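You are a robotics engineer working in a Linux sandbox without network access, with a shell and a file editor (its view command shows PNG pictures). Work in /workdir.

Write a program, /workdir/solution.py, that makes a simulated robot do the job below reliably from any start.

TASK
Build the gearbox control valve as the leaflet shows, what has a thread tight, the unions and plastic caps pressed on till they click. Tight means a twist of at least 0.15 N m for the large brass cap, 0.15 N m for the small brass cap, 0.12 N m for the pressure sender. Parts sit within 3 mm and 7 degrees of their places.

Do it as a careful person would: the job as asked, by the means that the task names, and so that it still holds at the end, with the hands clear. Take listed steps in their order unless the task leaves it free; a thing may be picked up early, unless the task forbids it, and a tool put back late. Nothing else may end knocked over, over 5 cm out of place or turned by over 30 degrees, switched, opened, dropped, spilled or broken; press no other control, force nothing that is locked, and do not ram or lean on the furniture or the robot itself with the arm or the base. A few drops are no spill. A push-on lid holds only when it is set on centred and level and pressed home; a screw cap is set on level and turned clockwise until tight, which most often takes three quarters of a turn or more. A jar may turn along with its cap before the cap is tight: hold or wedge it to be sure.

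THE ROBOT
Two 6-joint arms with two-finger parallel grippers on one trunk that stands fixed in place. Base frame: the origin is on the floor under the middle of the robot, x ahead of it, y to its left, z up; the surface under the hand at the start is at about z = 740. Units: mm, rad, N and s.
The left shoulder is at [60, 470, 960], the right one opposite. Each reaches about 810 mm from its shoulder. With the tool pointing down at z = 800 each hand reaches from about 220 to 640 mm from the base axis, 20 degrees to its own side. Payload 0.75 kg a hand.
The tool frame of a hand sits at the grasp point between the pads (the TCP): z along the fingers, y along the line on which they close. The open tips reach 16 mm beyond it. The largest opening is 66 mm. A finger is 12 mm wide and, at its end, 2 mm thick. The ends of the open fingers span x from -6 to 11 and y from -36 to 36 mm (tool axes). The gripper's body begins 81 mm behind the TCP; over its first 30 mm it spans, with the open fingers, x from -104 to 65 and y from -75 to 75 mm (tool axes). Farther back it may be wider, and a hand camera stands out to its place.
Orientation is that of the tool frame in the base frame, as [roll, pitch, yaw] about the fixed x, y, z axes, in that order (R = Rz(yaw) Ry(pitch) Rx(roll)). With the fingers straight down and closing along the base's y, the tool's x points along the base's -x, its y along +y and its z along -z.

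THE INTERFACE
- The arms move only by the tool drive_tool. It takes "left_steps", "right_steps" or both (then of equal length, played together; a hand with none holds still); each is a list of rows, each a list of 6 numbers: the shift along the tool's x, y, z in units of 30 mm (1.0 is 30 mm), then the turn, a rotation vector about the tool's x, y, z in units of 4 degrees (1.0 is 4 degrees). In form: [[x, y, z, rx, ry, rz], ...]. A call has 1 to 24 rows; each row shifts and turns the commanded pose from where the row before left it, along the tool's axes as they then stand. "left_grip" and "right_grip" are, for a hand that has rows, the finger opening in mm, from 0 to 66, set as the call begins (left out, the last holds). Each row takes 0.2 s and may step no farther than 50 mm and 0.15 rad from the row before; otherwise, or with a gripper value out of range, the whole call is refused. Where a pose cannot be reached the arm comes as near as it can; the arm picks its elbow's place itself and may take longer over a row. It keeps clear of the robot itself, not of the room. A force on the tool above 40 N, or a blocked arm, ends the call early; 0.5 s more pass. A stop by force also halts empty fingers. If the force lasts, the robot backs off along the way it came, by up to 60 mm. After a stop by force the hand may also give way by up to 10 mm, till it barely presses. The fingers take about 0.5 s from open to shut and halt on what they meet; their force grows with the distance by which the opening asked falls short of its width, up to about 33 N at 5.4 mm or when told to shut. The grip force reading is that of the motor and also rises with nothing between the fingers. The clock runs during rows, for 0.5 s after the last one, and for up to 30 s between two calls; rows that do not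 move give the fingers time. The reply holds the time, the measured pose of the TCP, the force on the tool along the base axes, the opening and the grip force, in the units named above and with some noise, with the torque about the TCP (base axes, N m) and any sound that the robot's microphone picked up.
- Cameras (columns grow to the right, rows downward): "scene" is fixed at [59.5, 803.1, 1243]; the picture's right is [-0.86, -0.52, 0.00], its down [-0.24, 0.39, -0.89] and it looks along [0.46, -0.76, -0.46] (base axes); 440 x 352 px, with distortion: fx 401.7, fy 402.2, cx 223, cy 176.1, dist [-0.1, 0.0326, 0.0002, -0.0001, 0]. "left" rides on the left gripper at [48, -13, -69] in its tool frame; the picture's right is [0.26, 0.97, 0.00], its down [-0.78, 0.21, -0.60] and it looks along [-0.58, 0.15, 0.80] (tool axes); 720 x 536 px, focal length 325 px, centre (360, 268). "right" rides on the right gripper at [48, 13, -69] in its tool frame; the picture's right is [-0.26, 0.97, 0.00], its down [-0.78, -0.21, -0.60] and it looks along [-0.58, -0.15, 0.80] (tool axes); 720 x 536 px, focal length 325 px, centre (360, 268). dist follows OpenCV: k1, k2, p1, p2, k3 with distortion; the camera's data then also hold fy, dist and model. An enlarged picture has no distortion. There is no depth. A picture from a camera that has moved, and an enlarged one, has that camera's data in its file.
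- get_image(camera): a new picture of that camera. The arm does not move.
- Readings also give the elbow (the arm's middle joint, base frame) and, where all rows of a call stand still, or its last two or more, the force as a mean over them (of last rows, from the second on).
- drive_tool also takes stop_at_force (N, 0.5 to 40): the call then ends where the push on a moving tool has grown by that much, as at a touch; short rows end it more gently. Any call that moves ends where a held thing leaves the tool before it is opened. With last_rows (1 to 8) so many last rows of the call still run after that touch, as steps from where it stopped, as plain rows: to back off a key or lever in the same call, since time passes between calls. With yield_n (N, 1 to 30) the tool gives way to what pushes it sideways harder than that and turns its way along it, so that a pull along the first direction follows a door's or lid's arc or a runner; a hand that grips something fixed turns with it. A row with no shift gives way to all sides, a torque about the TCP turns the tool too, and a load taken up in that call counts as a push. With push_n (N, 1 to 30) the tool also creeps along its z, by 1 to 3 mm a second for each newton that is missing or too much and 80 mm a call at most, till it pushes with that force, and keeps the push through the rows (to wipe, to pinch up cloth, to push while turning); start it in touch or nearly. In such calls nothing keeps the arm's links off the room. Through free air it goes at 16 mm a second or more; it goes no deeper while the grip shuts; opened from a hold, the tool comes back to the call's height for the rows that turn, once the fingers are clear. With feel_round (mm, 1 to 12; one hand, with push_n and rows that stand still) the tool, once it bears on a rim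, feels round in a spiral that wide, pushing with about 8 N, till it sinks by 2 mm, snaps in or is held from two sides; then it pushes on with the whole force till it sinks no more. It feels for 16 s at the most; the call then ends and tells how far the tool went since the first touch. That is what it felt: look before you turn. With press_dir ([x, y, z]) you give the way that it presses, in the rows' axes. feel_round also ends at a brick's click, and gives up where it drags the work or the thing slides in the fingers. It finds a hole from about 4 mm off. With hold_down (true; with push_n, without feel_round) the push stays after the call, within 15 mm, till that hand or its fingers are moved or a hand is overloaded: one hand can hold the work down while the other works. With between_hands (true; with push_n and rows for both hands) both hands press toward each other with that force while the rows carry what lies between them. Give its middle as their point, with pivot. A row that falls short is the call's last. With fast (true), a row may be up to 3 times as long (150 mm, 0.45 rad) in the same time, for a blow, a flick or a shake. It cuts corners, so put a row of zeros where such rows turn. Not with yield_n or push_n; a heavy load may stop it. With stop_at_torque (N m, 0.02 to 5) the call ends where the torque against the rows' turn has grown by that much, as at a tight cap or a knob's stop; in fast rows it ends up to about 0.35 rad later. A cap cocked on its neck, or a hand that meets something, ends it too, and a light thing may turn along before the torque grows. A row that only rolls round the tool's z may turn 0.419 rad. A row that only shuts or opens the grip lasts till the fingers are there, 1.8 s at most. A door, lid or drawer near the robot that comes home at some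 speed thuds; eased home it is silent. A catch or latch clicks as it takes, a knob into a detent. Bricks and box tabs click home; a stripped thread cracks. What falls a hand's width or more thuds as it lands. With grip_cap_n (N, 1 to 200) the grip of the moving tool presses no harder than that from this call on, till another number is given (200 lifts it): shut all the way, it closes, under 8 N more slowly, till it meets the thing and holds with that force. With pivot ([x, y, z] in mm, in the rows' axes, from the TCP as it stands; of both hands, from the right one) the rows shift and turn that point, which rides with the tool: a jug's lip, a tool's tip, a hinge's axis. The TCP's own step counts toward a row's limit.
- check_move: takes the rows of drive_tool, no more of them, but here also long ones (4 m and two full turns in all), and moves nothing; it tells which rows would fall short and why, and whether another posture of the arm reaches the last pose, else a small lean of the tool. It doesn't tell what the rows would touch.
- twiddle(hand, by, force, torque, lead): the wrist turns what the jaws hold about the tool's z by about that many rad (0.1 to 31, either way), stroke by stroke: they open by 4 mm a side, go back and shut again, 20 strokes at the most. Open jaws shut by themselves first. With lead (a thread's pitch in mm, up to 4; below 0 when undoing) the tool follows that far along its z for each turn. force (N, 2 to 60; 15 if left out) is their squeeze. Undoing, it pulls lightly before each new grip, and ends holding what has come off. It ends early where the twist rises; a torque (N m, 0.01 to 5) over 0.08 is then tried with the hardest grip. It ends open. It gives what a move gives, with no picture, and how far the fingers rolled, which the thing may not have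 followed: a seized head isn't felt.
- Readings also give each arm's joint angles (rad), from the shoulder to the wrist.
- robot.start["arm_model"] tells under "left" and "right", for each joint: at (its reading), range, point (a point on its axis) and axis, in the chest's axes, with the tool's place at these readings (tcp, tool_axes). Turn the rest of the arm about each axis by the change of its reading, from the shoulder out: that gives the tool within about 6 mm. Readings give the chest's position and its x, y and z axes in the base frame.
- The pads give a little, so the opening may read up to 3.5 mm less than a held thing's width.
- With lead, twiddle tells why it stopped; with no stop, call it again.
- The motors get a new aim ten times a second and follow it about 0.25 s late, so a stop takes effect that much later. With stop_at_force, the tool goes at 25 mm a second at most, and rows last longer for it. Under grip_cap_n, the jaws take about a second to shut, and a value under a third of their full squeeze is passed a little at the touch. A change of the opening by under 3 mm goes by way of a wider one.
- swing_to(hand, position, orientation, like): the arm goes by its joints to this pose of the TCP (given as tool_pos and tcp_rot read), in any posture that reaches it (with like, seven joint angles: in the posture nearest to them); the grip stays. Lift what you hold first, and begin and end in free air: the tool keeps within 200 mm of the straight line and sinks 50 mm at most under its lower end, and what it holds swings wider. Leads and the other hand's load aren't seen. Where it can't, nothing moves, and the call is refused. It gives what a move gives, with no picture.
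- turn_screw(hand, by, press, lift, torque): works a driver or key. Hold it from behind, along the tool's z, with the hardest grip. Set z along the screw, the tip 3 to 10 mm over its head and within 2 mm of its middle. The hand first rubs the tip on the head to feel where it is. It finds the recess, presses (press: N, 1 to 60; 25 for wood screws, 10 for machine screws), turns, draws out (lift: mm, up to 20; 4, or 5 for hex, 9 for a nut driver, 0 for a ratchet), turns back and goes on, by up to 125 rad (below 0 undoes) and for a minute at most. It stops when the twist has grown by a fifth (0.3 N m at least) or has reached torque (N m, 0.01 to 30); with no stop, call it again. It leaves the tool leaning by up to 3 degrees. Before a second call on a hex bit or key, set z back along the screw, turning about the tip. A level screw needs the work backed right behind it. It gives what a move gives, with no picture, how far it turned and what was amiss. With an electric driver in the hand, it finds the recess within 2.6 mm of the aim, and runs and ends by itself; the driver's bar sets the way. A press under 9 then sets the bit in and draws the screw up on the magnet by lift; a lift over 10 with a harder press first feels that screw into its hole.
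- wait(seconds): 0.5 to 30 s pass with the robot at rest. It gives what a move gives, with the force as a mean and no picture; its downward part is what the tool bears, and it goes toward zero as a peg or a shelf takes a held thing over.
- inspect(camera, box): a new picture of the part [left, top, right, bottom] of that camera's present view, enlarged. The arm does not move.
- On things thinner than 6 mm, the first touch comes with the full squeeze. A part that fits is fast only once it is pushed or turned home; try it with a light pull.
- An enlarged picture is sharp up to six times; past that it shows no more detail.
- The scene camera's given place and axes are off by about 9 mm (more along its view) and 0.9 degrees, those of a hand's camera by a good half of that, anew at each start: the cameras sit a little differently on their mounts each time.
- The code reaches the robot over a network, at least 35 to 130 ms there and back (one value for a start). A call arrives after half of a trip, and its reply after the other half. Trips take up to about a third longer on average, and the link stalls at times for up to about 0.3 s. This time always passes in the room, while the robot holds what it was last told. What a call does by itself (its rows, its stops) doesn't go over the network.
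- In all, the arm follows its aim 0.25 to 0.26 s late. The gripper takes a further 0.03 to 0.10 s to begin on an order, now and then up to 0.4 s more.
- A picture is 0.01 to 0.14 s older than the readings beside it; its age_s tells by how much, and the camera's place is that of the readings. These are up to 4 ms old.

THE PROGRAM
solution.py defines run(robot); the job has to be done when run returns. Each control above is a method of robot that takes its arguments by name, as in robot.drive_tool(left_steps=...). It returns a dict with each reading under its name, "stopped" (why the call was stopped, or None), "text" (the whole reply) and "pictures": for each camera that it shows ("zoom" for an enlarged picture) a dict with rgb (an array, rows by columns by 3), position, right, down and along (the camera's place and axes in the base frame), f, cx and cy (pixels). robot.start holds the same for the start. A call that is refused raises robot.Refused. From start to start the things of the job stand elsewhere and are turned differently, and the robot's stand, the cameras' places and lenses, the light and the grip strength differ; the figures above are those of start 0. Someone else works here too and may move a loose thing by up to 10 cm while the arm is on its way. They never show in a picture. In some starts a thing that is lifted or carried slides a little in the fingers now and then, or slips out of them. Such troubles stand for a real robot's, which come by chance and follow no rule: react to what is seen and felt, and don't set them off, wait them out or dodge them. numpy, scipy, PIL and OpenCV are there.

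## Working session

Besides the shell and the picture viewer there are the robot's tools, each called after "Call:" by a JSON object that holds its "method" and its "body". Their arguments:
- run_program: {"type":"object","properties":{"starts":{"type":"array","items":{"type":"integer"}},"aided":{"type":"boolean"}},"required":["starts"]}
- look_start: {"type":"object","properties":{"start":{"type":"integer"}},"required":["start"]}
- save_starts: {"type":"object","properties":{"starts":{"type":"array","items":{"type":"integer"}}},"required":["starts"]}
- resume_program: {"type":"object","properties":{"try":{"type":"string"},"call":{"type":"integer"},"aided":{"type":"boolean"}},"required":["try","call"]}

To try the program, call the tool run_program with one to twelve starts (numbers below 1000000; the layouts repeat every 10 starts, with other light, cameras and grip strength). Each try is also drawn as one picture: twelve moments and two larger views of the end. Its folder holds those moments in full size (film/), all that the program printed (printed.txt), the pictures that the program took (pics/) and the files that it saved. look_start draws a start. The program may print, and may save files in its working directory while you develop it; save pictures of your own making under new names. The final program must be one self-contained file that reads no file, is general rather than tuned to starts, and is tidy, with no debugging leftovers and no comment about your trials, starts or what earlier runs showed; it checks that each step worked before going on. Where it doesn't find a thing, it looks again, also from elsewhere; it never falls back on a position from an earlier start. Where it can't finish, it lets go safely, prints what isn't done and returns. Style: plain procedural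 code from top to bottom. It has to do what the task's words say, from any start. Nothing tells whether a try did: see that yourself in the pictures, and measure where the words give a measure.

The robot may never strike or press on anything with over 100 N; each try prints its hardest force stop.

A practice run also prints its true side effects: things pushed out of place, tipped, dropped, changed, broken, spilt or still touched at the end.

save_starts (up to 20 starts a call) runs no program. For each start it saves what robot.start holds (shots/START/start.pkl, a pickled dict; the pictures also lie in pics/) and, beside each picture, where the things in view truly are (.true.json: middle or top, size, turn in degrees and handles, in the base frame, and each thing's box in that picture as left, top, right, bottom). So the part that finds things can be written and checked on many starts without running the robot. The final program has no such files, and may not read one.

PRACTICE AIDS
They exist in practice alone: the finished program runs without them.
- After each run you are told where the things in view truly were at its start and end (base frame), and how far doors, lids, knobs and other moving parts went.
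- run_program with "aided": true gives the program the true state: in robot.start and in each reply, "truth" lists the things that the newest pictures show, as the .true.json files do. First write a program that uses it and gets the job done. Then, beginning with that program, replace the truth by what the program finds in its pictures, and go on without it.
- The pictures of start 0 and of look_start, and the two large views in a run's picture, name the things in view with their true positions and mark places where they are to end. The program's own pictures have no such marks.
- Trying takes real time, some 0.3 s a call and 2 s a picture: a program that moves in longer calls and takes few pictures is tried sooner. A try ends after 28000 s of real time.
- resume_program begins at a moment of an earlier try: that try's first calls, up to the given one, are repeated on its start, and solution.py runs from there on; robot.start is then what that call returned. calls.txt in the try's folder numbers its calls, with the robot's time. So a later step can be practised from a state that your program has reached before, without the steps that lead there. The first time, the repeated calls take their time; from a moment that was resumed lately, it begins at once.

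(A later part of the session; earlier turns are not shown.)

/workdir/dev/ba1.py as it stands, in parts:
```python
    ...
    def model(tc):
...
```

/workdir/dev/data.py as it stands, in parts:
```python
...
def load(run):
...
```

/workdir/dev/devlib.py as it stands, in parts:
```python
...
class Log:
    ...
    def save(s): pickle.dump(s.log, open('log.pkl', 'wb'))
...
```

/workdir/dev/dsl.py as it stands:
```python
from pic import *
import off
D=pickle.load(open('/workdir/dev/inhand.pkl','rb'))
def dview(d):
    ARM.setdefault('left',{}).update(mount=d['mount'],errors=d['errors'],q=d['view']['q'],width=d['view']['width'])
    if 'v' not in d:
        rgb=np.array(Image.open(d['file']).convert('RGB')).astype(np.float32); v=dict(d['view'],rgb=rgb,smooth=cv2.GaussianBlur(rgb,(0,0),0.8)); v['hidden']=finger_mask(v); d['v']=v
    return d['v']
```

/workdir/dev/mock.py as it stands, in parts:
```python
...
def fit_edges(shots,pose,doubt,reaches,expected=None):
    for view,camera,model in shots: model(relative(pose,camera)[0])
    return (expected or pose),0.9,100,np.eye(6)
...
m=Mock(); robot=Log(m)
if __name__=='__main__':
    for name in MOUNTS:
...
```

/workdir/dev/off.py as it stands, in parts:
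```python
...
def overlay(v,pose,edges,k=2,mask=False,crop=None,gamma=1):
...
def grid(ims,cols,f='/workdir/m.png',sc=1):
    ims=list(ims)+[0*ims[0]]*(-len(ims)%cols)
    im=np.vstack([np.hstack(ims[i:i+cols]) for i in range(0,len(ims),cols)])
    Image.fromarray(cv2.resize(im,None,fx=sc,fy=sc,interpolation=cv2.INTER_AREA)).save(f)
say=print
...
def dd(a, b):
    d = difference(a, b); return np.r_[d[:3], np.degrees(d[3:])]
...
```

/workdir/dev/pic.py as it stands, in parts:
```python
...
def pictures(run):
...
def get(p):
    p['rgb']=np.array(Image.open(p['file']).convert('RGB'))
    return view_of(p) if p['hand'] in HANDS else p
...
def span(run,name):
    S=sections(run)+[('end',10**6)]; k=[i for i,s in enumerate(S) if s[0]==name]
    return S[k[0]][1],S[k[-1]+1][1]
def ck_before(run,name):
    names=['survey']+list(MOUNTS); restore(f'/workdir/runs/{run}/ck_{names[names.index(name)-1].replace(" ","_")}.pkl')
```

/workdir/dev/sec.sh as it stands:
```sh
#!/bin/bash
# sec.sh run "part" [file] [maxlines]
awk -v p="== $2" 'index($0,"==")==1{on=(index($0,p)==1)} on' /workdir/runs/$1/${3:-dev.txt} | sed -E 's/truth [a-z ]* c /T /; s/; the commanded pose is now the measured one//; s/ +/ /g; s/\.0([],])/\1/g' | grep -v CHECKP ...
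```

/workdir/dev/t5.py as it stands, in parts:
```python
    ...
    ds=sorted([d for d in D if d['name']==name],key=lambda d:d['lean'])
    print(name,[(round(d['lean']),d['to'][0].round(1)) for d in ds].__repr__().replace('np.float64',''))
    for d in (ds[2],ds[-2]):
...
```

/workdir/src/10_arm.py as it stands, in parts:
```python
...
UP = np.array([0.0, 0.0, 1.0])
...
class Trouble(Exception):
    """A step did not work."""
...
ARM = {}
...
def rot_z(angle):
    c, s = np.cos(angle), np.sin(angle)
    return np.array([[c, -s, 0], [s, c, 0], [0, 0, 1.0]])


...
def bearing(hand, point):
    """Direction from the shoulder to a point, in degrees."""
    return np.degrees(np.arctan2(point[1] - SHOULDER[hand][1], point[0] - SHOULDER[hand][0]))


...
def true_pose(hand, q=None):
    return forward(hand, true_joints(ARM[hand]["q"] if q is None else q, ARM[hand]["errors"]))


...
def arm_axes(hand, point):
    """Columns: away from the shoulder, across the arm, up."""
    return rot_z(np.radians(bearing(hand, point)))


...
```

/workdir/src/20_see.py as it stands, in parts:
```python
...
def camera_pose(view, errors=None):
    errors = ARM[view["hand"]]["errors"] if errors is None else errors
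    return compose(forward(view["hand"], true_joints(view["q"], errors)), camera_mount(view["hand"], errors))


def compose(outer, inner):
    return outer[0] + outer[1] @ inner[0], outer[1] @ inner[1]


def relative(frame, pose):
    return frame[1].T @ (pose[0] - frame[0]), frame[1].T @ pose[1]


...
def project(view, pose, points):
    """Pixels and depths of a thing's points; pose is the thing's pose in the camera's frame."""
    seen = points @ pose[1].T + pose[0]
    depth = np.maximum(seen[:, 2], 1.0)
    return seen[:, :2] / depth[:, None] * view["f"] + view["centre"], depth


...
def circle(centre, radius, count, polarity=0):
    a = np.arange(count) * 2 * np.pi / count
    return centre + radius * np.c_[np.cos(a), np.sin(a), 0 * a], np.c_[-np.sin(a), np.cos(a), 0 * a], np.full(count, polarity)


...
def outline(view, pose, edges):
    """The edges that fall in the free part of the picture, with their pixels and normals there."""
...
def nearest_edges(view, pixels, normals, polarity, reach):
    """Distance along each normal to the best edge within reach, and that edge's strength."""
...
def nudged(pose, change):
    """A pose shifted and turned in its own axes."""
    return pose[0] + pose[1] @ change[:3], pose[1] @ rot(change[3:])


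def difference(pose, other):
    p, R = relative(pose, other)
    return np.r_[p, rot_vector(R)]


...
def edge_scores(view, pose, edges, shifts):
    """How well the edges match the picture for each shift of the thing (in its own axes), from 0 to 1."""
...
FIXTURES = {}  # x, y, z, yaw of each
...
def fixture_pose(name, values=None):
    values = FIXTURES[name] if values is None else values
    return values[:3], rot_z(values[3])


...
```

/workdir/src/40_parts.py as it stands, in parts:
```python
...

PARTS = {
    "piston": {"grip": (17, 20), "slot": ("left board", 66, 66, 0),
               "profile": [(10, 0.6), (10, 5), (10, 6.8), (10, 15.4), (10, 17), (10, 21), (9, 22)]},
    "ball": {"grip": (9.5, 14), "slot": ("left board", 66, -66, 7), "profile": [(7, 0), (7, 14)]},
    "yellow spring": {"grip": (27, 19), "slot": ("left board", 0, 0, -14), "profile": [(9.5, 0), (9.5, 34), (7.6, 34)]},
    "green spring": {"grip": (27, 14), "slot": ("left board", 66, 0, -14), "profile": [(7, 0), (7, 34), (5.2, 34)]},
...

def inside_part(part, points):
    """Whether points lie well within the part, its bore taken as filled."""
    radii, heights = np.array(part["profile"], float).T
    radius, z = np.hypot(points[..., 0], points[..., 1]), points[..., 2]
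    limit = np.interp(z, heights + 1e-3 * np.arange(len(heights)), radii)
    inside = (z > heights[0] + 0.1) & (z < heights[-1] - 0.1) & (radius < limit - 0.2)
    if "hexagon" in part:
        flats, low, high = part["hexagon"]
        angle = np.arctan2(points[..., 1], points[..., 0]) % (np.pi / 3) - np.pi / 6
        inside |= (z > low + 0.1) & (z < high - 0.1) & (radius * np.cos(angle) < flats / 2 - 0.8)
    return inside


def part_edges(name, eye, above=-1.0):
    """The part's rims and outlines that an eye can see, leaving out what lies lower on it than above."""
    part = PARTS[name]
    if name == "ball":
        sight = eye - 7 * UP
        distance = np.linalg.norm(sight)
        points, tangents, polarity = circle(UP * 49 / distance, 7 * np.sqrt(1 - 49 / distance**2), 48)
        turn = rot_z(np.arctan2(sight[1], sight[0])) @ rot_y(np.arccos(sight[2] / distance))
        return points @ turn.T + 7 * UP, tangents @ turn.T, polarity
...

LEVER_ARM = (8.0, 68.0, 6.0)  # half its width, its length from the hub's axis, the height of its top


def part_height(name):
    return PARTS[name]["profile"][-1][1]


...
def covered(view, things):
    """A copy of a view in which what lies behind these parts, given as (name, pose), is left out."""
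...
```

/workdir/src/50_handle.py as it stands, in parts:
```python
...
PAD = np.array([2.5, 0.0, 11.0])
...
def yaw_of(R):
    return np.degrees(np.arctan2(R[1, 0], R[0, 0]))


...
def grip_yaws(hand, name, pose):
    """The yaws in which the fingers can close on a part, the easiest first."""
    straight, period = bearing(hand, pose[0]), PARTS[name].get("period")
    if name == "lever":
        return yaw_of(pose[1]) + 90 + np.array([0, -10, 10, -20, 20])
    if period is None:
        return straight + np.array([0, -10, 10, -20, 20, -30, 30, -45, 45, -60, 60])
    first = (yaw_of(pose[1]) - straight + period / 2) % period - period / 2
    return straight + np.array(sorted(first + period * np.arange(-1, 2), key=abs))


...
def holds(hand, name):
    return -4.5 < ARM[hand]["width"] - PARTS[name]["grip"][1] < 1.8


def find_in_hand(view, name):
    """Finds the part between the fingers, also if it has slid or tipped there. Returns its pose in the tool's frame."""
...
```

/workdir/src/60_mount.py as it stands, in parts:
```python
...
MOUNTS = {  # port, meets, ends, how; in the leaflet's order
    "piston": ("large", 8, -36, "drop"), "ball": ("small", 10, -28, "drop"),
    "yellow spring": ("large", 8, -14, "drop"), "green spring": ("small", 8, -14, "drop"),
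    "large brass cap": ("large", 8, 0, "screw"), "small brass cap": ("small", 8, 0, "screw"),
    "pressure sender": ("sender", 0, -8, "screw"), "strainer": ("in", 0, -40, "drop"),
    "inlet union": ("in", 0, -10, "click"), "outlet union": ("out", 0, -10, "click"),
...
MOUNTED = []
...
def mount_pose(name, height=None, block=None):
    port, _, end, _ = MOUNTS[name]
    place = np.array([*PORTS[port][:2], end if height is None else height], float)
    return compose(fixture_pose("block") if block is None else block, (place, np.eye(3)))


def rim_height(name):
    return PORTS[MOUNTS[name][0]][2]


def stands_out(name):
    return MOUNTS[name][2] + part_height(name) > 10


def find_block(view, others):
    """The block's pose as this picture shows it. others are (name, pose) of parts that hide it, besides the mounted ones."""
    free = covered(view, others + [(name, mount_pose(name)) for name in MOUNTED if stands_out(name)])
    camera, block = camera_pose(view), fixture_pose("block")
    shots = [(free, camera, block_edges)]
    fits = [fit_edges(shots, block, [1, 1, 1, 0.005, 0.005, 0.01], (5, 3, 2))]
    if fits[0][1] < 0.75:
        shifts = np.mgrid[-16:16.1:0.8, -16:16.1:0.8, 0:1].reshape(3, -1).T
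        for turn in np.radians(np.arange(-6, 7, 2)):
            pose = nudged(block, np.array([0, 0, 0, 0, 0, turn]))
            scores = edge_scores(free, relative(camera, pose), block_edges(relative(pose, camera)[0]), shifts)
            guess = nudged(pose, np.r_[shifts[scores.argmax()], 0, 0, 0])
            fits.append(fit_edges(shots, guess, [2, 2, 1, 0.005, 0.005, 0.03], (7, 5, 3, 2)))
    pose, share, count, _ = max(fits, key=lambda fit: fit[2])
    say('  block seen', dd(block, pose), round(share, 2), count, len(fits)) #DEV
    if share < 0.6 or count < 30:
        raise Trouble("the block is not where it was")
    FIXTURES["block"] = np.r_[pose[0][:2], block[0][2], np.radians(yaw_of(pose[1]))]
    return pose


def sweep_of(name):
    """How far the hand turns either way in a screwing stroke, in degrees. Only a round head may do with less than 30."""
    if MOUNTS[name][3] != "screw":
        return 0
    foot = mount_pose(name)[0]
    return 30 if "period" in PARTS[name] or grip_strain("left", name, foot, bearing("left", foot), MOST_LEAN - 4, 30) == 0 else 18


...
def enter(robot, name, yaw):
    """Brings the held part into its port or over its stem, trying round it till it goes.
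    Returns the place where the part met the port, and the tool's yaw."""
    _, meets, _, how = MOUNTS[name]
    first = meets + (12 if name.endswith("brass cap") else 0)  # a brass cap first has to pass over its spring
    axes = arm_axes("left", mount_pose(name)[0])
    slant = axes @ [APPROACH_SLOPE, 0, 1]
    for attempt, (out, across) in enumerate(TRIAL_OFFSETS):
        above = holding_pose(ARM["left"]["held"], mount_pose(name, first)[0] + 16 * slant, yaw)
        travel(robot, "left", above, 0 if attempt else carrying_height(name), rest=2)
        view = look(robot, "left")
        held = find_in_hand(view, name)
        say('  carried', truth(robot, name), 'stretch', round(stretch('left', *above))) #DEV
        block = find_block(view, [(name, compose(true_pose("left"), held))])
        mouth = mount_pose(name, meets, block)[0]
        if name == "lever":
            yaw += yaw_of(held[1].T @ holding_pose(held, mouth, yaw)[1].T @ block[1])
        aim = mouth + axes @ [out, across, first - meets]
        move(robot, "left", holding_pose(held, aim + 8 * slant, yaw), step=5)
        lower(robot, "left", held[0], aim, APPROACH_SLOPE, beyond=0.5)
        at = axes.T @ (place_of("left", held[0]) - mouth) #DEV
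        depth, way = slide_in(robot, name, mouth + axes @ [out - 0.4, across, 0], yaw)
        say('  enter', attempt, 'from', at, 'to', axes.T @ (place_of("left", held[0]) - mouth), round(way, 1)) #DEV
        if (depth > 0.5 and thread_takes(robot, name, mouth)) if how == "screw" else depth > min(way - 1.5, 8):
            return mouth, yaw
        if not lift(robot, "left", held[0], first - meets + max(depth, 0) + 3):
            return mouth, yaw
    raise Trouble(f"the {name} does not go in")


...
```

```bash
cd /workdir && W=210 dev/sec.sh 022_start22 "yellow dust cap" dev.txt 22; cat runs/022_start22/printed.txt | head; cd dev; python3 - <<'E'
import pickle
L=pickle.load(open('/workdir/runs/022_start22/log.pkl','rb'))
last=None
for c,(n,k,r) in enumerate(L):
    for t in r.get('truth',[]):
        if t['name']=='yellow dust cap' and (last is None or t['centre']!=last) :
            print(c,n,t['centre'],t['yaw'],end=' | '); last=t['centre']
    if c>900: break
E
```

```text
== yellow dust cap 790 1201.4 cpu 73 wall 2268
 right plan [330. -40. 740.] 8 46 58
 seen [ 1.75 -2.48 0.37 -0.06 0. -0.3 ] 0.8 T [430, -92, 767] inblock [212.5 59.4] z [758, 776] yaw -90.0 tilt 0
 seen twice [ 0.26 -0.24 0.97 -0.02 -0.02 -5.74] 0.86
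 shut t 1216.6 p [-0.15 -0.41 0.3 ] [-0.29 -0.01 0.11] F [0.7, -0.3, 5.36] T [-0.01, 0.15, 0.02] w 20.4 30.9 
 in hand [-0.08 0.1 -0.46 -0.15 -0.2 -0. ] 0.81 65 slid [-0.08 0.11 -0.5 -0.17 -0.31 -0. ] 0.81 65
 carried T [336, -39, 770] inblock [228.6 -47.3] z [761, 779] yaw -78.0 tilt 0
 stood [0.14 0.09 0.5 ] [-2.2 -3.4 10. ]
 left plan 0 8 -62 -39 0
 seen [12. 10.2 0. 0. 0. 0. ] 0.0 T [410, -8, 749] inblock [158.6 -8.1] z [740, 758] yaw -86.0 tilt 0
TROUBLE the yellow dust cap is not where it was T [410, -8, 749] inblock [158.6 -8.1] z [740, 758] yaw -86.0 tilt 0 [40.1, 34.6]
 now T [410, -8, 749] inblock [158.6 -8.1] z [740, 758] yaw -86.0 tilt 0
== yellow dust cap 828 1256.1 cpu 76 wall 2331
 left plan 0 8 -54 -39 0
 seen [ 0.69 -4.35 0.44 0.05 -0.03 -3.89] 0.86 T [410, -8, 749] inblock [158.6 -8.1] z [740, 758] yaw -86.0 tilt 0
 seen twice [-0.09 -0.3 0.47 -0. -0.03 -0.88] 0.86
 shut t 1267.1 p [ 0.21 -0.33 0.73] [-0.03 0.1 -0. ] F [0.15, 0.19, 3.31] T [0.2, 0.06, -0.06] w 20.5 31.1 
 in hand [-0.1 -0.02 0.11 -0.1 0.19 -0. ] 0.84 63 slid [-0.34 -0.19 -0.44 -5.49 4.89 0.11] 0.78 61
 carried T [502, 121, 842] inblock [ 0.3 -15. ] z [833, 851] yaw -70.0 tilt 0 stretch 544
 block seen [ 0.2 0.46 -0.06 -0.18 -0.02 0.01] 0.99 120 1
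 sunk [-0.91 -0.54 -5.27] way 11 [ 0.42 -0.22]
 sunk [ -0.7 -0.44 -10.54] way 11 [ 0.73 -0.7 ]
0 start [432.0, -90.0, 767.0] -90.0 | 658 drive_tool [431.0, -90.0, 767.0] -91.0 | 659 drive_tool [431.0, -91.0, 767.0] -90.0 | 660 drive_tool [430.0, -92.0, 767.0] -90.0 | 801 drive_tool [429.0, -92.0, 768.0] -90.0 | 802 drive_tool [428.0, -93.0, 770.0] -90.0 | 803 drive_tool [428.0, -94.0, 772.0] -90.0 | 804 drive_tool [336.0, -39.0, 770.0] -78.0 | 806 drive_tool [336.0, -38.0, 757.0] -78.0 | 807 drive_tool [335.0, -39.0, 754.0] -78.0 | 808 drive_tool [335.0, -40.0, 752.0] -78.0 | 809 drive_tool [335.0, -40.0, 750.0] -78.0 | 810 drive_tool [335.0, -40.0, 749.0] -78.0 | 811 drive_tool [335.0, -39.0, 749.0] -78.0 | 816 drive_tool [410.0, -8.0, 749.0] -86.0 | 836 drive_tool [411.0, -8.0, 749.0] -86.0 | 837 drive_tool [411.0, -8.0, 751.0] -86.0 | 838 drive_tool [410.0, -7.0, 751.0] -86.0 | 839 drive_tool [409.0, -8.0, 753.0] -86.0 | 840 drive_tool [502.0, 121.0, 842.0] -70.0 | 842 drive_tool [499.0, 125.0, 832.0] -70.0 | 843 drive_tool [497.0, 127.0, 830.0] -70.0 | 844 drive_tool [497.0, 127.0, 829.0] -71.0 | 845 drive_tool [494.0, 128.0, 826.0] -71.0 | 846 drive_tool [495.0, 127.0, 826.0] -71.0 | 847 drive_tool [494.0, 127.0, 825.0] -70.0 | 848 drive_tool [494.0, 128.0, 822.0] -70.0 | 849 drive_tool [495.0, 127.0, 821.0] -70.0 | 850 drive_tool [494.0, 128.0, 820.0] -70.0 | 851 drive_tool [494.0, 128.0, 818.0] -70.0 | 853 drive_tool [494.0, 128.0, 817.0] -70.0 | 855 drive_tool [494.0, 128.0, 814.0] -71.0 | 864 drive_tool [495.0, 128.0, 814.0] -71.0 | 869 drive_tool [494.0, 128.0, 814.0] -71.0 | 870 drive_tool [494.0, 128.0, 813.0] -71.0 | 
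```

```bash
cd /workdir/dev && cat ds.py | head -50; python3 - <<'E'
from dsl import *
from collections import Counter
print(Counter(d['name'] for d in D)); print({k:type(v).__name__ for k,v in D[0].items()})
E
```

```text
# dataset of in-hand pictures with the place at which the part really went in
from pic import *
import off,re
off.say=lambda *a:None
out=[]
for run in [os.path.basename(f) for f in sorted(glob.glob('/workdir/runs/022_*'))]:
    P,L=pictures(run); txt=open(f'/workdir/runs/{run}/dev.txt').read(); S=sections(run)+[('end',10**6)]
    for k,s in enumerate(txt.split('\n== ')[1:]):
        name=S[k][0]; e=re.findall(r'enter (\d+) from \[([^\]]*)\] to \[([^\]]*)\]',s)
        if not e or 'does not go in' in s or (run[-2:]=='29' and 'sender' in name): continue
        ck_before(run,name)
        l=[p for p in P if S[k][1]<p['call']<=S[k+1][1] and p['kind']=='left']
        p=l[1+len(e)]; v=get(p); tool=true_pose('left')
        R=tool[1].T@rot_z(np.radians(yaw_of(tool[1])+180)); 
        if name=='lever': R=tool[1].T@fixture_pose('block')[1]
        if name=='pressure sender': R=tool[1].T@rot_z(np.radians(p['truth']['pressure sender']['yaw']))
        ARM['left']['held']=(PAD-R[:,2]*PARTS[name]['grip'][0],R)
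        try: held=find_in_hand(v,name); held=find_in_hand(v,name)
        except Trouble as x: print(run,name,x); continue
        to=np.array(e[-1][2].split(),float); A=tool[1].T@arm_axes('left',tool[0])
        cam=camera_mount('left'); los=held[0]+held[1][:,2]*part_height(name)/2-cam[0]; los/=np.linalg.norm(los)
        true=held[0]-los*to[0]/(los@A[:,0]),held[1]
        out.append(dict(run=run,name=name,file=p['file'],view={k:v[k] for k in ('hand','q','width','f','centre')},cam=cam,held=held,true=true,to=to,A=A,lean=np.degrees(np.arccos(-tool[1][2,2])),mount=ARM['left']['mount'],errors=ARM['left']['errors'].copy()))
pickle.dump(out,open('/workdir/dev/inhand.pkl','wb'))
Counter({'small brass cap': 11, 'piston': 10, 'ball': 10, 'yellow spring': 10, 'green spring': 10, 'large brass cap': 10, 'strainer': 10, 'inlet union': 10, 'yellow dust cap': 10, 'blue dust cap': 10, 'spool': 10, 'pressure sender': 9, 'outlet union': 8, 'black cap': 7, 'lever': 3})
{'run': 'str', 'name': 'str', 'file': 'str', 'view': 'dict', 'cam': 'tuple', 'held': 'tuple', 'true': 'tuple', 'to': 'ndarray', 'A': 'ndarray', 'lean': 'float64', 'mount': 'tuple', 'errors': 'ndarray'}
```

```bash
cd /workdir/dev && cat > shp.py <<'E'
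from dsl import *
def tags(name,edges):
    """derivative of each edge point wrt (radius groups, heights, hex flats, hex low, hex high)"""
    part=PARTS[name]; prof=np.array(part['profile'],float); n=len(prof)
    grp=np.cumsum(np.r_[0,prof[1:,0]!=prof[:-1,0]])
    P,T=edges[0],edges[1]; r=np.hypot(P[:,0],P[:,1]); rad=np.c_[P[:,:2]/r[:,None],0*r]
    G=grp.max()+1; J=np.zeros((len(P),3,G+n+3)); lab=np.full(len(P),-1)
    for i in range(len(P)):
        vert=abs(T[i,2])>0.9
        ks=[k for k in range(n) if abs(prof[k,0]-r[i])<1e-6 and (vert or abs(prof[k,1]-P[i,2])<1e-6)]
        if name=='ball': J[i,:,0]=(P[i]-7*UP)/7; continue
        if ks:
            J[i,:,grp[ks[0]]]=rad[i]
            if not vert: J[i,2,G+ks[0]]=1; lab[i]=ks[0]
            else: lab[i]=20+grp[ks[0]]
        elif 'hexagon' in part:
            f,lo,hi=part['hexagon']; J[i,:2,G+n]=P[i,:2]/f; lab[i]=30
            if not vert: up=P[i,2]>(lo+hi)/2; J[i,2,G+n+1+up]=1; lab[i]=31+up
    return J,grp,lab
def fit(name):
    ds=[d for d in D if d['name']==name]; poses=[d['true'] for d in ds]; part=PARTS[name]; tot=0
    for it,reach in enumerate((4,3,3,2,2,2)):
        rows=[];res=[];labs=[]
        for k,d in enumerate(ds):
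            v=dview(d); pose=poses[k]; cam=d['cam']
            e,px,nr=outline(v,relative(cam,pose),part_edges(name,relative(pose,cam)[0]))
            dist,st=nearest_edges(v,px,nr,e[2],reach); J,grp,lab=tags(name,e); S=J.shape[2]
            p,R=relative(cam,pose); _,depth=project(v,(p,R),e[0])
            pull=np.c_[nr*v['f'],-((px-v['centre'])*nr).sum(1)]/depth[:,None]@R
            w=(st>2)/np.sqrt(1+(dist/max(.5,reach/3))**2)*0.7
            A=np.zeros((len(px),S+6*len(ds))); A[:,:S]=np.einsum('ij,ijk->ik',pull,J); A[:,S+6*k:S+6*k+6]=np.c_[pull,np.cross(e[0],pull)]
            rows.append(A*w[:,None]); res.append(dist*w); labs.append(np.c_[lab,(st>2)&(abs(dist)<.9),st])
            los=relative(pose,cam)[0]-part_height(name)/2*UP; los/=np.linalg.norm(los); df=difference(pose,d['true'])
            W=np.zeros((7,6)); W[0,:3]=los/0.4; W[1:,:]=np.diag(1/np.array([2,2,2,.01,.01,.05]))
            B=np.zeros((7,A.shape[1])); B[:,S+6*k:S+6*k+6]=W; rows.append(B); res.append(W@df)
        B=np.zeros((S,A.shape[1])); wp=np.full(S,1/0.8); G=grp.max()+1
        wp[G]=20 if name!='pressure sender' else 20
        B[:,:S]=np.diag(wp); rows.append(B); res.append(-tot*wp if it else np.zeros(S))
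        x=np.linalg.lstsq(np.vstack(rows),np.concatenate(res),rcond=None)[0]; tot=tot+x[:S]
        poses=[nudged(p,x[S+6*k:S+6*k+6]) for k,p in enumerate(poses)]
        if name=='ball': print('ball r',x[0]); break
        part['profile']=[(r+x[grp[i]],z+x[G+i]) for i,(r,z) in enumerate(part['profile'])]
        if 'hexagon' in part: part['hexagon']=tuple(np.array(part['hexagon'])+x[S-3:S])
    lab=np.vstack(labs)
    print(name,[(round(r,2),round(z,1)) for r,z in part['profile']].__repr__().replace('np.float64',''),np.round(part.get('hexagon',0),1),'shift',np.mean([difference(d['true'],p)[:3] for d,p in zip(ds,poses)],0).round(1))
    print('    ',{int(l):(int((lab[:,0]==l).sum()/len(ds)),round(float(lab[lab[:,0]==l,1].mean()),2),int(np.median(lab[lab[:,0]==l,2]))) for l in np.unique(lab[:,0])})
    return ds,poses
if __name__=='__main__':
    ims=[]
    for name in PARTS:
        ds,poses=fit(name)
        k=int(np.argmax([d['lean'] for d in ds])); d=ds[k]
        ims.append(overlay(dview(d),relative(d['cam'],poses[k]),part_edges(name,relative(poses[k],d['cam'])[0]),k=1 if name=='lever' else 2,crop=320,gamma=.7)[::-1,::-1])
    grid(ims,5)
E
python3 shp.py
```

```text
piston [((9.96), (0.6)), ((9.96), (4.5)), ((9.96), (6.4)), ((9.96), (14.7)), ((9.96), (16.6)), ((9.96), (20.5)), ((8.8), (21.8))] 0 shift [0.2 0.  0.1]
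     {0: (23, 0.96, 13), 1: (20, 0.97, 11), 2: (18, 0.92, 10), 3: (12, 1.0, 14), 4: (12, 1.0, 13), 5: (23, 0.94, 13), 6: (31, 0.9, 16), 20: (5, 1.0, 14)}
ball r -0.024916560644135062
ball [(7, 0), (7, 14)] 0 shift [0. 0. 0.]
     {-1: (22, 0.87, 9)}
yellow spring [((9.52), (-0.0)), ((9.52), (34.1)), ((7.35), (33.7))] 0 shift [-0. -0.  0.]
     {0: (23, 0.93, 21), 1: (27, 0.8, 15), 2: (29, 0.88, 15), 20: (29, 0.88, 20)}
green spring [((6.6), (0.0)), ((6.6), (34.1)), ((5.04), (33.8))] 0 shift [-0. -0. -0.]
     {0: (18, 0.86, 18), 1: (15, 0.64, 22), 2: (18, 0.74, 21), 20: (28, 0.84, 19)}
large brass cap [((14.72), (20.0)), ((14.72), (24.2)), ((14.16), (24.8))] [32.   0.6 20. ] shift [-0. -0. -0.]
     {0: (24, 0.47, 11), 1: (48, 0.7, 17), 2: (52, 0.86, 19), 20: (2, 0.3, 0), 30: (44, 0.63, 10), 31: (26, 0.84, 13), 32: (17, 0.75, 10)}
small brass cap [((11.36), (20.0)), ((11.36), (24.2)), ((10.74), (24.8))] [24.8  0.7 20.3] shift [-0.1  0.  -0.1]
     {0: (20, 0.44, 8), 1: (34, 0.74, 15), 2: (41, 0.91, 17), 20: (4, 0.41, 3), 30: (36, 0.61, 6), 31: (29, 0.8, 14), 32: (15, 0.84, 12)}
pressure sender [((6.77), (0.0)), ((6.77), (8.0)), ((9.99), (16.0)), ((9.99), (30.5)), ((9.1), (31.3))] [21.8  7.9 16.5] shift [0.1 0.  0.1]
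     {0: (15, 0.48, 8), 2: (18, 0.58, 17), 3: (20, 0.82, 6), 4: (29, 0.63, 10), 20: (2, 0.58, 5), 21: (4, 0.54, 8), 30: (28, 0.75, 5), 31: (32, 0.78, 7), 32: (32, 0.68, 9)}
strainer [((7.89), (-0.0)), ((7.89), (4.5)), ((7.83), (4.4)), ((7.83), (26.0)), ((8.22), (26.5)), ((8.22), (29.5)), ((4.85), (29.5))] 0 shift [-0.5 -0.1 -0.4]
     {0: (20, 0.62, 11), 1: (20, 0.94, 23), 2: (20, 0.94, 24), 3: (10, 0.8, 17), 4: (9, 0.77, 17), 5: (21, 0.74, 7), 6: (23, 0.78, 10), 20: (7, 0.6, 20), 21: (12, 0.93, 15)}
inlet union [((8.33), (0.0)), ((8.33), (10.0)), ((12.39), (9.8)), ((12.39), (18.3)), ((6.85), (17.9)), ((6.85), (32.4)), ((5.01), (33.8))] 0 shift [ 0.1 -0.   0. ]
     {0: (13, 0.88, 10), 2: (28, 0.81, 9), 3: (26, 0.72, 13), 4: (12, 0.56, 2), 5: (16, 0.65, 15), 6: (19, 0.87, 17), 21: (14, 0.79, 12), 22: (0, 0.71, 6)}
outlet union [((5.92), (0.0)), ((5.92), (10.0)), ((9.92), (9.7)), ((9.92), (18.1)), ((4.96), (18.2)), ((4.96), (32.6)), ((3.13), (34.0))] 0 shift [0.1 0.  0. ]
     {0: (13, 0.7, 4), 2: (24, 0.67, 3), 3: (21, 0.74, 10), 4: (7, 0.52, 2), 5: (7, 0.68, 15), 6: (9, 0.82, 16), 20: (1, 0.36, 1), 21: (12, 0.62, 5), 22: (2, 0.56, 3)}
yellow dust cap [((9.55), (-0.0)), ((9.55), (14.0)), ((11.07), (14.7)), ((11.07), (17.2))] 0 shift [-0.1  0.  -0.1]
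     {0: (22, 0.95, 17), 2: (15, 0.36, 1), 3: (31, 0.83, 6), 20: (9, 0.96, 16)}
blue dust cap [((7.39), (-0.0)), ((7.39), (14.0)), ((9.08), (14.9)), ((9.08), (17.4))] 0 shift [-0.2 -0.  -0.1]
     {0: (18, 0.93, 19), 2: (11, 0.29, 1), 3: (23, 0.75, 9), 20: (11, 0.97, 14)}
spool [((10.87), (0.0)), ((10.87), (31.0)), ((14.83), (30.6)), ((14.83), (35.7)), ((6.82), (36.2)), ((6.82), (60.1))] 0 shift [0.3 0.1 0.2]
     {0: (25, 0.84, 7), 2: (31, 0.75, 7), 3: (35, 0.75, 13), 4: (14, 0.7, 4), 5: (16, 0.51, 8), 20: (24, 0.68, 6), 21: (10, 0.61, 8), 22: (2, 0.77, 4)}
lever [((14.21), (0.0)), ((14.21), (11.6)), ((7.49), (11.6))] 0 shift [-0.   0.2  0.3]
     {-1: (48, 0.92, 28), 0: (24, 0.44, 5), 1: (42, 0.96, 28), 2: (37, 0.8, 7), 20: (1, 1.0, 19)}
black cap [((11.07), (-0.0)), ((11.07), (14.9)), ((10.08), (17.2))] 0 shift [-0.1 -0.  -0. ]
     {0: (20, 1.0, 20), 1: (17, 0.15, 0), 2: (36, 0.76, 20), 20: (2, 1.0, 21)}
```

View /workdir/m.png

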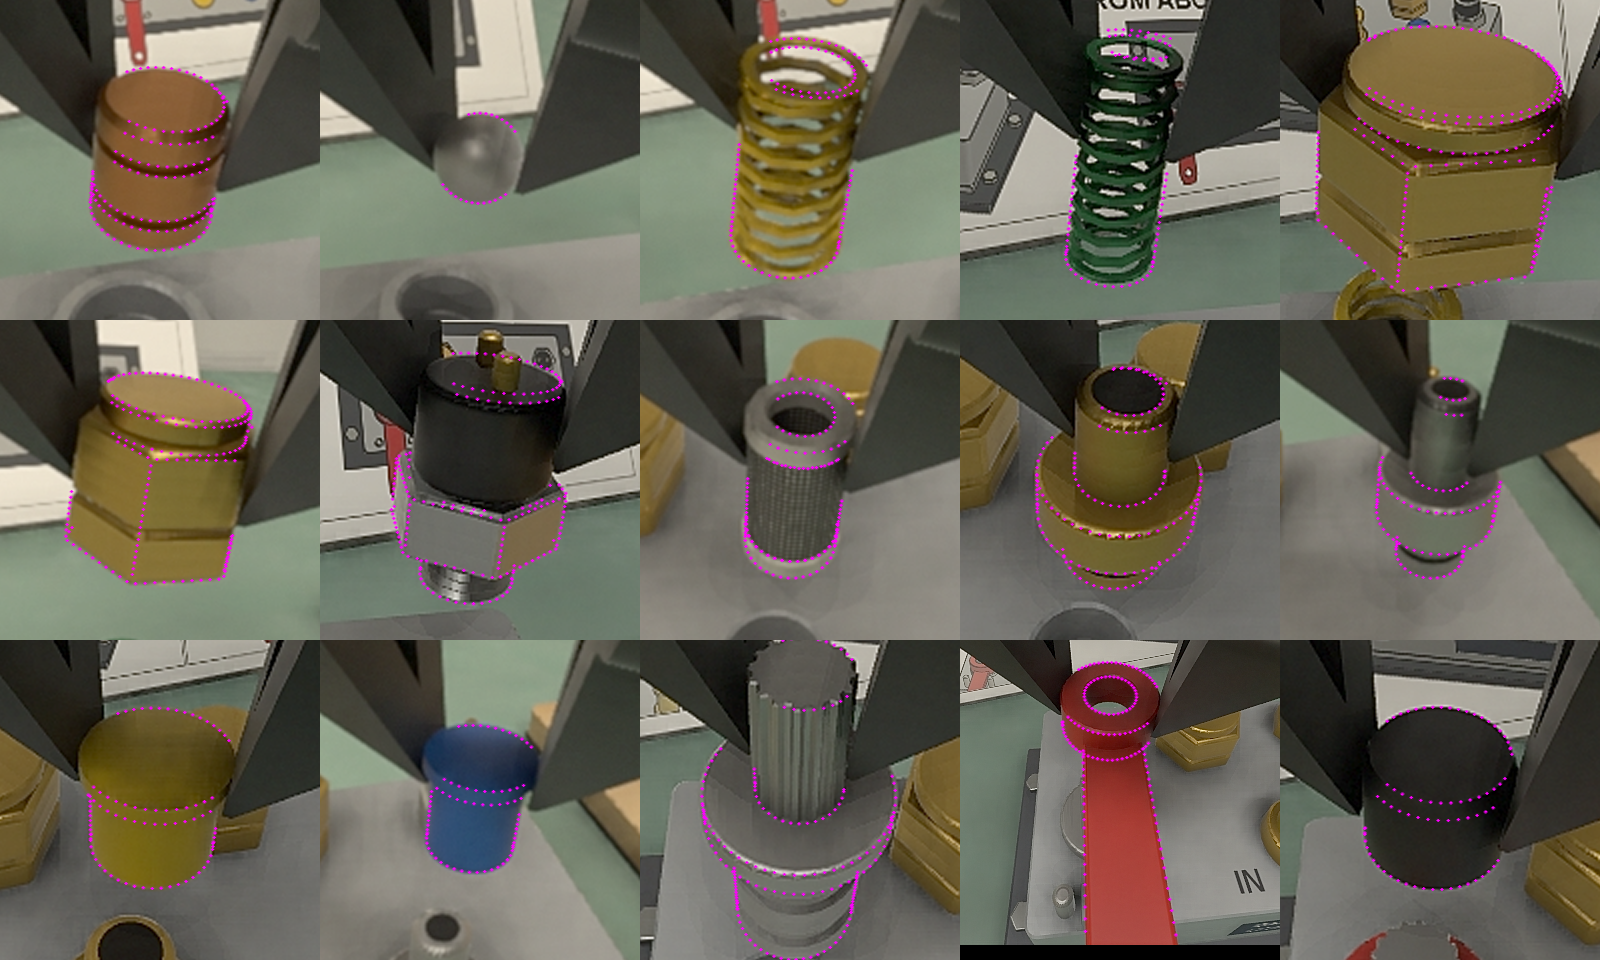

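```bash
cd /workdir && cp -r src src_old3 && python3 - <<'E'
import re
s=open('src/40_parts.py').read()
a=s.index('PARTS = {'); b=s.index('def inside_part')
s=s[:a]+'''PARTS = {  # grip: height and width; slot: the board and the foot's place on it
    "piston": {"grip": (17, 20), "slot": ("left board", 66, 66, 0),
               "profile": [(10, 0.6), (10, 4.5), (10, 6.4), (10, 14.7), (10, 16.6), (10, 20.5), (8.8, 21.8)]},
    "ball": {"grip": (9.5, 14), "slot": ("left board", 66, -66, 7), "profile": [(7, 0), (7, 14)]},
    "yellow spring": {"grip": (27, 19), "slot": ("left board", 0, 0, -14), "profile": [(9.5, 0), (9.5, 34), (7.4, 34)]},
    "green spring": {"grip": (27, 14), "slot": ("left board", 66, 0, -14), "profile": [(6.6, 0), (6.6, 34), (5, 34)]},
    "large brass cap": {"grip": (14, 32), "slot": ("right board", -66, 66, 0), "hexagon": (32, 0.6, 20),
                        "profile": [(14.7, 20), (14.7, 24.2), (14.2, 24.8)]},
    "small brass cap": {"grip": (14, 25), "slot": ("right board", 0, 66, 0), "hexagon": (24.8, 0.7, 20.3),
                        "profile": [(11.4, 20.3), (11.4, 24.2), (10.7, 24.8)]},
    "pressure sender": {"grip": (27, 20), "slot": ("right board", 66, 66, -8), "hexagon": (21.8, 8, 16.5),
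                        "profile": [(6.8, 0), (6.8, 8), (10, 16.5), (10, 30.5), (9.1, 31.3)]},
    "strainer": {"grip": (23, 17), "slot": ("left board", 0, -66, 0),
                 "profile": [(7.9, 0), (7.9, 4.2), (7.9, 25.7), (8.2, 26.2), (8.2, 29.2), (4.85, 29.2)]},
    "inlet union": {"grip": (28, 14), "slot": ("right board", -66, 0, -10),
                    "profile": [(8.35, 0), (8.35, 10), (12.4, 10), (12.4, 18.2), (6.85, 18.2), (6.85, 32.4), (5, 33.8)]},
    "outlet union": {"grip": (28, 10), "slot": ("right board", 0, 0, -10),
                     "profile": [(5.9, 0), (5.9, 10), (9.9, 10), (9.9, 18.1), (5, 18.2), (5, 32.6), (3.1, 34)]},
    "yellow dust cap": {"grip": (15.5, 22), "slot": ("right board", -66, -66, 0),
                        "profile": [(9.55, 0), (9.55, 14.7), (11.05, 14.7), (11.05, 17.2)]},
    "blue dust cap": {"grip": (15.5, 18), "slot": ("right board", 0, -66, 0),
                      "profile": [(7.4, 0), (7.4, 14.9), (9.1, 14.9), (9.1, 17.4)]},
    "spool": {"grip": (50, 14), "slot": ("left board", -66, 66, -14),
              "profile": [(10.9, 0), (10.9, 30.7), (14.8, 30.7), (14.8, 35.8), (6.8, 36.2), (6.8, 60.2)]},
    "lever": {"grip": (10, 28), "slot": ("left board", -66, 0, 0), "profile": [(14.2, 0), (14.2, 11.7), (7.5, 11.7)]},
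    "black cap": {"grip": (11, 22), "slot": ("left board", 0, 66, 0), "profile": [(11.05, 0), (11.05, 15), (10.1, 17.2)]}}
LEVER_ARM = (8.0, 68.0, 6.0)  # half its width, its length from the hub's axis, the height of its top


'''+s[b:]
s=s.replace('''LEVER_ARM = (8.0, 68.0, 6.0)  # half its width, its length from the hub's axis, the height of its top


def part_height''','def part_height')
s=s.replace('def part_edges(name, eye, above=-1.0):','def part_edges(name, eye, above=-1.0, round_only=False):')
s=s.replace('''    if "hexagon" in part:
        flats, low, high = part["hexagon"]
        corners''','''    if "hexagon" in part and not round_only:
        flats, low, high = part["hexagon"]
        corners''').replace('''    if name == "lever":
        edges +=''','''    if name == "lever" and not round_only:
        edges +=''')
open('src/40_parts.py','w').write(s)

s=open('src/50_handle.py').read()
s=s.replace('''    straight, period = bearing(hand, pose[0]), PARTS[name].get("period")
''','''    straight = bearing(hand, pose[0])
''').replace('''    if period is None:
''','''    if "hexagon" not in PARTS[name]:
''').replace('''    first = (yaw_of(pose[1]) - straight + period / 2) % period - period / 2
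    return straight + np.array(sorted(first + period * np.arange(-1, 2), key=abs))''','''    first = (yaw_of(pose[1]) - straight + 30) % 60 - 30
    return straight + np.array(sorted(first + np.array([-60, 0, 60]), key=abs))''').replace('"period" in PARTS','"hexagon" in PARTS')
open('src/50_handle.py','w').write(s)

s=open('src/60_mount.py').read()
a=s.index('def find_block'); b=s.index('def sweep_of')
s=s[:a]+'''def mounted_edges(name, eye):
    """The round edges of a mounted part in the block's frame."""
    foot = mount_pose(name, block=(np.zeros(3), np.eye(3)))[0]
    points, tangents, polarity = part_edges(name, eye - foot, rim_height(name) + 0.5 - foot[2], round_only=True)
    return points + foot, tangents, polarity


def block_shots(view, hiding):
    """Shots of the block and of each part that sits firmly on it, with what is nearer to the camera left out."""
    camera, shots = camera_pose(view), []
    view = covered(view, hiding)
    standing = [name for name in MOUNTED if stands_out(name)]
    for name in sorted(standing, key=lambda name: np.linalg.norm(mount_pose(name, MOUNTS[name][2] + 12)[0] - camera[0])):
        if MOUNTS[name][3] != "drop":
            shots.append((view, camera, lambda eye, name=name: mounted_edges(name, eye)))
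        view = covered(view, [(name, mount_pose(name))])
    return shots + [(view, camera, block_edges)]


def find_block(view, hiding):
    """The block's pose as this picture shows it. hiding lists (name, pose) of parts in the way that aren't mounted yet."""
    camera, block, shots = camera_pose(view), fixture_pose("block"), block_shots(view, hiding)
    fits = [fit_edges(shots, block, [1, 1, 1, 0.005, 0.005, 0.01], (5, 3, 2))]
    if fits[0][1] < 0.7:
        shifts = np.mgrid[-16:16.1:0.8, -16:16.1:0.8, 0:1].reshape(3, -1).T
        for turn in np.radians(np.arange(-6, 7, 2)):
            pose = nudged(block, np.array([0, 0, 0, 0, 0, turn]))
            seen = [(free, outline(free, relative(camera, pose), model(relative(pose, camera)[0]))[0]) for free, _, model in shots]
            scores = sum(len(edges[0]) * edge_scores(free, relative(camera, pose), edges, shifts) for free, edges in seen if len(edges[0]))
            guess = nudged(pose, np.r_[shifts[np.argmax(scores)], 0, 0, 0])
            fits.append(fit_edges(shots, guess, [2, 2, 1, 0.005, 0.005, 0.03], (7, 5, 3, 2)))
    pose, share, count, _ = max(fits, key=lambda fit: fit[2])
    say('  block seen', dd(block, pose), round(share, 2), count, len(fits)) #DEV
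    if share < 0.5 or count < 30:
        raise Trouble("the block is not where it was")
    FIXTURES["block"] = np.r_[pose[0][:2], block[0][2], np.radians(yaw_of(pose[1]))]
    return pose


'''+s[b:]
s=s.replace('"period" in PARTS[name] or','name != "pressure sender" or')
open('src/60_mount.py','w').write(s)
E
cd dev && cat > t7.py <<'E'
from pic import *
import off,re,time
log=[]
off.say=lambda *a:log.append(a)
ims=[]
for name in sys.argv[1:]:
  print('==',name)
  for run in [os.path.basename(f) for f in sorted(glob.glob('/workdir/runs/022_*'))]:
    P,L=pictures(run); a,b=span(run,name); ck_before(run,name)
    l=[p for p in P if a<p['call']<=b and p['kind']=='left']
    if len(l)<3: continue
    p=l[2]; v=get(p); tool=true_pose('left')
    if not holds('left',name): continue
    R=tool[1].T@rot_z(np.radians(yaw_of(tool[1])+180)); 
    if name=='lever': R=tool[1].T@fixture_pose('block')[1]
    if name=='pressure sender': R=tool[1].T@rot_z(np.radians(p['truth']['pressure sender']['yaw']))
    ARM['left']['held']=(PAD-R[:,2]*PARTS[name]['grip'][0],R)
    try: held=find_in_hand(v,name); held=find_in_hand(v,name)
    except Trouble as x: print(run,x); continue
    hid=[(name,compose(tool,held))]; b0=FIXTURES['block'].copy(); M=list(MOUNTED)
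    t=time.time()
    try: B=find_block(v,hid)
    except Trouble as x: B=fixture_pose('block')
    new=log[-1]; t=time.time()-t
    FIXTURES['block']=b0.copy(); shots=block_shots(v,hid)
    old=fit_edges(shots[-1:],fixture_pose('block'),[1,1,1,.005,.005,.01],(5,3,2))
    A=arm_axes('left',B[0])
    print(run[-2:],new[1].round(1),*new[2:],'old',old[2],'port diff',(A.T@(mount_pose(name,MOUNTS[name][1],B)[0]-mount_pose(name,MOUNTS[name][1],old[0])[0])).round(1),'t %.1f'%t)
    if run[-1] in '15':
        im=(255*(v['rgb']/255)**.7).astype('u1').copy()
        for f,c,m in shots:
            for u in outline(f,relative(c,B),m(relative(B,c)[0]))[1]: cv2.circle(im,tuple((u*16).astype(int).tolist()),16,(255,0,255),-1,cv2.LINE_AA,4)
        ims.append(im[::-1,::-1])
grid(ims,2)
E
python3 t7.py "pressure sender" "blue dust cap" lever "black cap"
```

```text
== pressure sender
20 [ 0.2  0.   1.2  0.1  0.2 -0.4] 0.65 119 8 old 34 port diff [-0.2 -0.1  0.7] t 0.9
21 [ 0.3  0.3  1.  -0.6  0.2 -0.2] 0.68 158 8 old 44 port diff [0.1 0.  0.3] t 1.3
22 [-0.1  0.4  0.9 -0.5 -0.1 -0.4] 0.69 203 8 old 54 port diff [-0.3 -0.   0.8] t 1.2
23 [-0.3  0.3  0.9  0.1  0.3 -0.4] 0.73 119 1 old 50 port diff [-0.1 -0.1  0.3] t 0.0
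24 [-0.3  0.9  0.9  0.   0.3 -1. ] 0.77 141 8 old 44 port diff [ 0.  -0.2  0.1] t 1.0
26 [ 0.1  0.   1.4 -0.1  0.6 -0.3] 0.76 135 8 old 49 port diff [ 0.  -0.1  0.2] t 1.0
27 [-0.2  0.3  1.2  0.   0.4 -0.4] 0.73 133 1 old 46 port diff [-0.3 -0.1  0.3] t 0.0
28 [ 0.1  0.6  1.6  0.1  0.3 -0.7] 0.76 134 8 old 47 port diff [-0.2 -0.2  0.3] t 1.0
29 [-0.2  0.5  1.3 -0.1  0.5 -0.5] 0.69 129 8 old 49 port diff [-0.2 -0.2  0.3] t 1.1
== blue dust cap
20 [ 0.2  0.4  1.2 -0.1 -0.3 -0.2] 0.68 430 8 old 53 port diff [ 0.  -0.2  1.1] t 3.5
21 [ 0.1  0.1  1.1 -0.4 -0.1 -0.1] 0.7 345 1 old 143 port diff [-0.1 -0.   1.4] t 0.1
22 [ 0.3  0.   0.7 -0.5 -0.2  0.1] 0.72 414 1 old 135 port diff [ 0.2 -0.   1. ] t 0.1
23 [ 0.2  0.2  1.3 -0.2  0.  -0.2] 0.68 421 8 old 48 port diff [ 0.1 -0.3  0.9] t 3.0
24 [ 0.1  0.1  1.1 -0.1 -0.3 -0.2] 0.75 476 1 old 39 port diff [-0.1  0.   1.1] t 0.1
25 [ 0.3 -0.1  1.2 -0.   0.  -0.1] 0.68 371 8 old 25 port diff [-0.6 -0.6  1.6] t 2.8
26 [ 0.1  0.2  1.  -0.2 -0.3  0. ] 0.6 282 8 old 25 port diff [ 0.  -0.1  1.3] t 2.7
27 [ 0.2  0.2  1.2 -0.2  0.2  0.1] 0.69 454 8 old 47 port diff [0.4 0.  0.7] t 3.1
28 [ 0.2  0.5  1.2 -0.1  0.1 -0.1] 0.74 406 1 old 74 port diff [ 0.1 -0.   0.6] t 0.1
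29 [ 0.1  0.2  0.8 -0.3  0.1  0.2] 0.64 354 8 old 49 port diff [ 0.6 -0.   0.6] t 3.0
== lever
20 [-0.1  0.   0.9 -0.   0.1  0. ] 0.8 317 1 old 0 port diff [0.  0.  1.1] t 0.1
21 [-0.   0.1  1.   0.   0.2 -0. ] 0.79 291 1 old 15 port diff [ 0.1 -0.   1.3] t 0.1
22 [ 0.   0.2  0.8  0.   0.  -0.1] 0.71 342 1 old 21 port diff [ 0.2 -0.1  0.8] t 0.2
23 [ 1.2  0.1  0.7  0.1 -0.1 -0.1] 0.73 358 1 old 24 port diff [0.3 0.2 0.7] t 0.1
24 [ 0.3  0.3  0.5  0.1 -0.1  0.1] 0.77 272 1 old 12 port diff [0.5 0.4 0.6] t 0.1
25 [ 0.9  0.2  0.5  0.2 -0.1 -0. ] 0.74 351 1 old 23 port diff [-0.2 -0.6  1. ] t 0.1
26 [ 0.2  0.4  0.6  0.1  0.  -0. ] 0.68 325 8 old 28 port diff [0.4 0.4 0.5] t 2.7
27 [ 0.4  0.4  0.6 -0.2 -0.  -0.1] 0.72 343 1 old 23 port diff [ 0.4 -0.   0.8] t 0.1
28 [-0.1  0.2  1.1 -0.4 -0.1  0. ] 0.66 433 8 old 86 port diff [ 0.1 -0.   1.3] t 2.6
29 [ 0.5  0.3  0.3 -0.2 -0.1 -0.1] 0.64 330 8 old 26 port diff [ 0.  -0.5  1.1] t 3.4
== black cap
20 [ 0.4  0.1  0.6 -0.2 -0.3 -0.2] 0.71 525 8 old 22 port diff [0.5 0.4 0.5] t 3.2
21 [-0.3  0.2  1.1 -0.1  0.2 -0.1] 0.72 382 1 old 21 port diff [0.2 0.1 1.2] t 0.1
22 [ 0.3  0.4  0.3  0.1  0.  -0.2] 0.71 397 1 old 18 port diff [ 0.5 -0.2  0.5] t 0.1
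23 [ 1.1  0.1  0.8 -0.1  0.1 -0. ] 0.79 458 1 old 52 port diff [ 0.2 -0.   0.8] t 0.1
24 [ 0.1 -0.   1.3 -0.1 -0.6 -0.1] 0.77 399 1 old 42 port diff [-0.1  0.3  0.7] t 0.1
25 [ 0.7  0.2  0.6 -0.   0.5 -0.1] 0.77 286 1 old 43 port diff [ 0.6 -0.1  1.2] t 0.1
26 [-0.1  0.   1.2  0.2 -0.5  0.5] 0.63 218 8 old 45 port diff [-0.5 -0.   0.1] t 2.9
27 [-0.3  0.1  1.2 -0.5 -0.2 -0.1] 0.67 457 8 old 86 port diff [0.  0.3 0.8] t 3.5
28 [-0.1 -0.3  1.2 -0.5 -0.4  0.1] 0.65 559 8 old 82 port diff [-0.2  0.1  0.9] t 3.5
29 [ 0.2  0.5  0.  -0.2 -0.  -0.1] 0.69 386 8 old 52 port diff [ 0.6 -0.1  0.4] t 2.8
```

```bash
cd /workdir && python3 -c "
from PIL import Image
im=Image.open('m.png'); print(im.size); w,h=im.size
im.crop((0,536,1440,536*3)).save('m2.png')"
```

```text
(1440, 2144)
```

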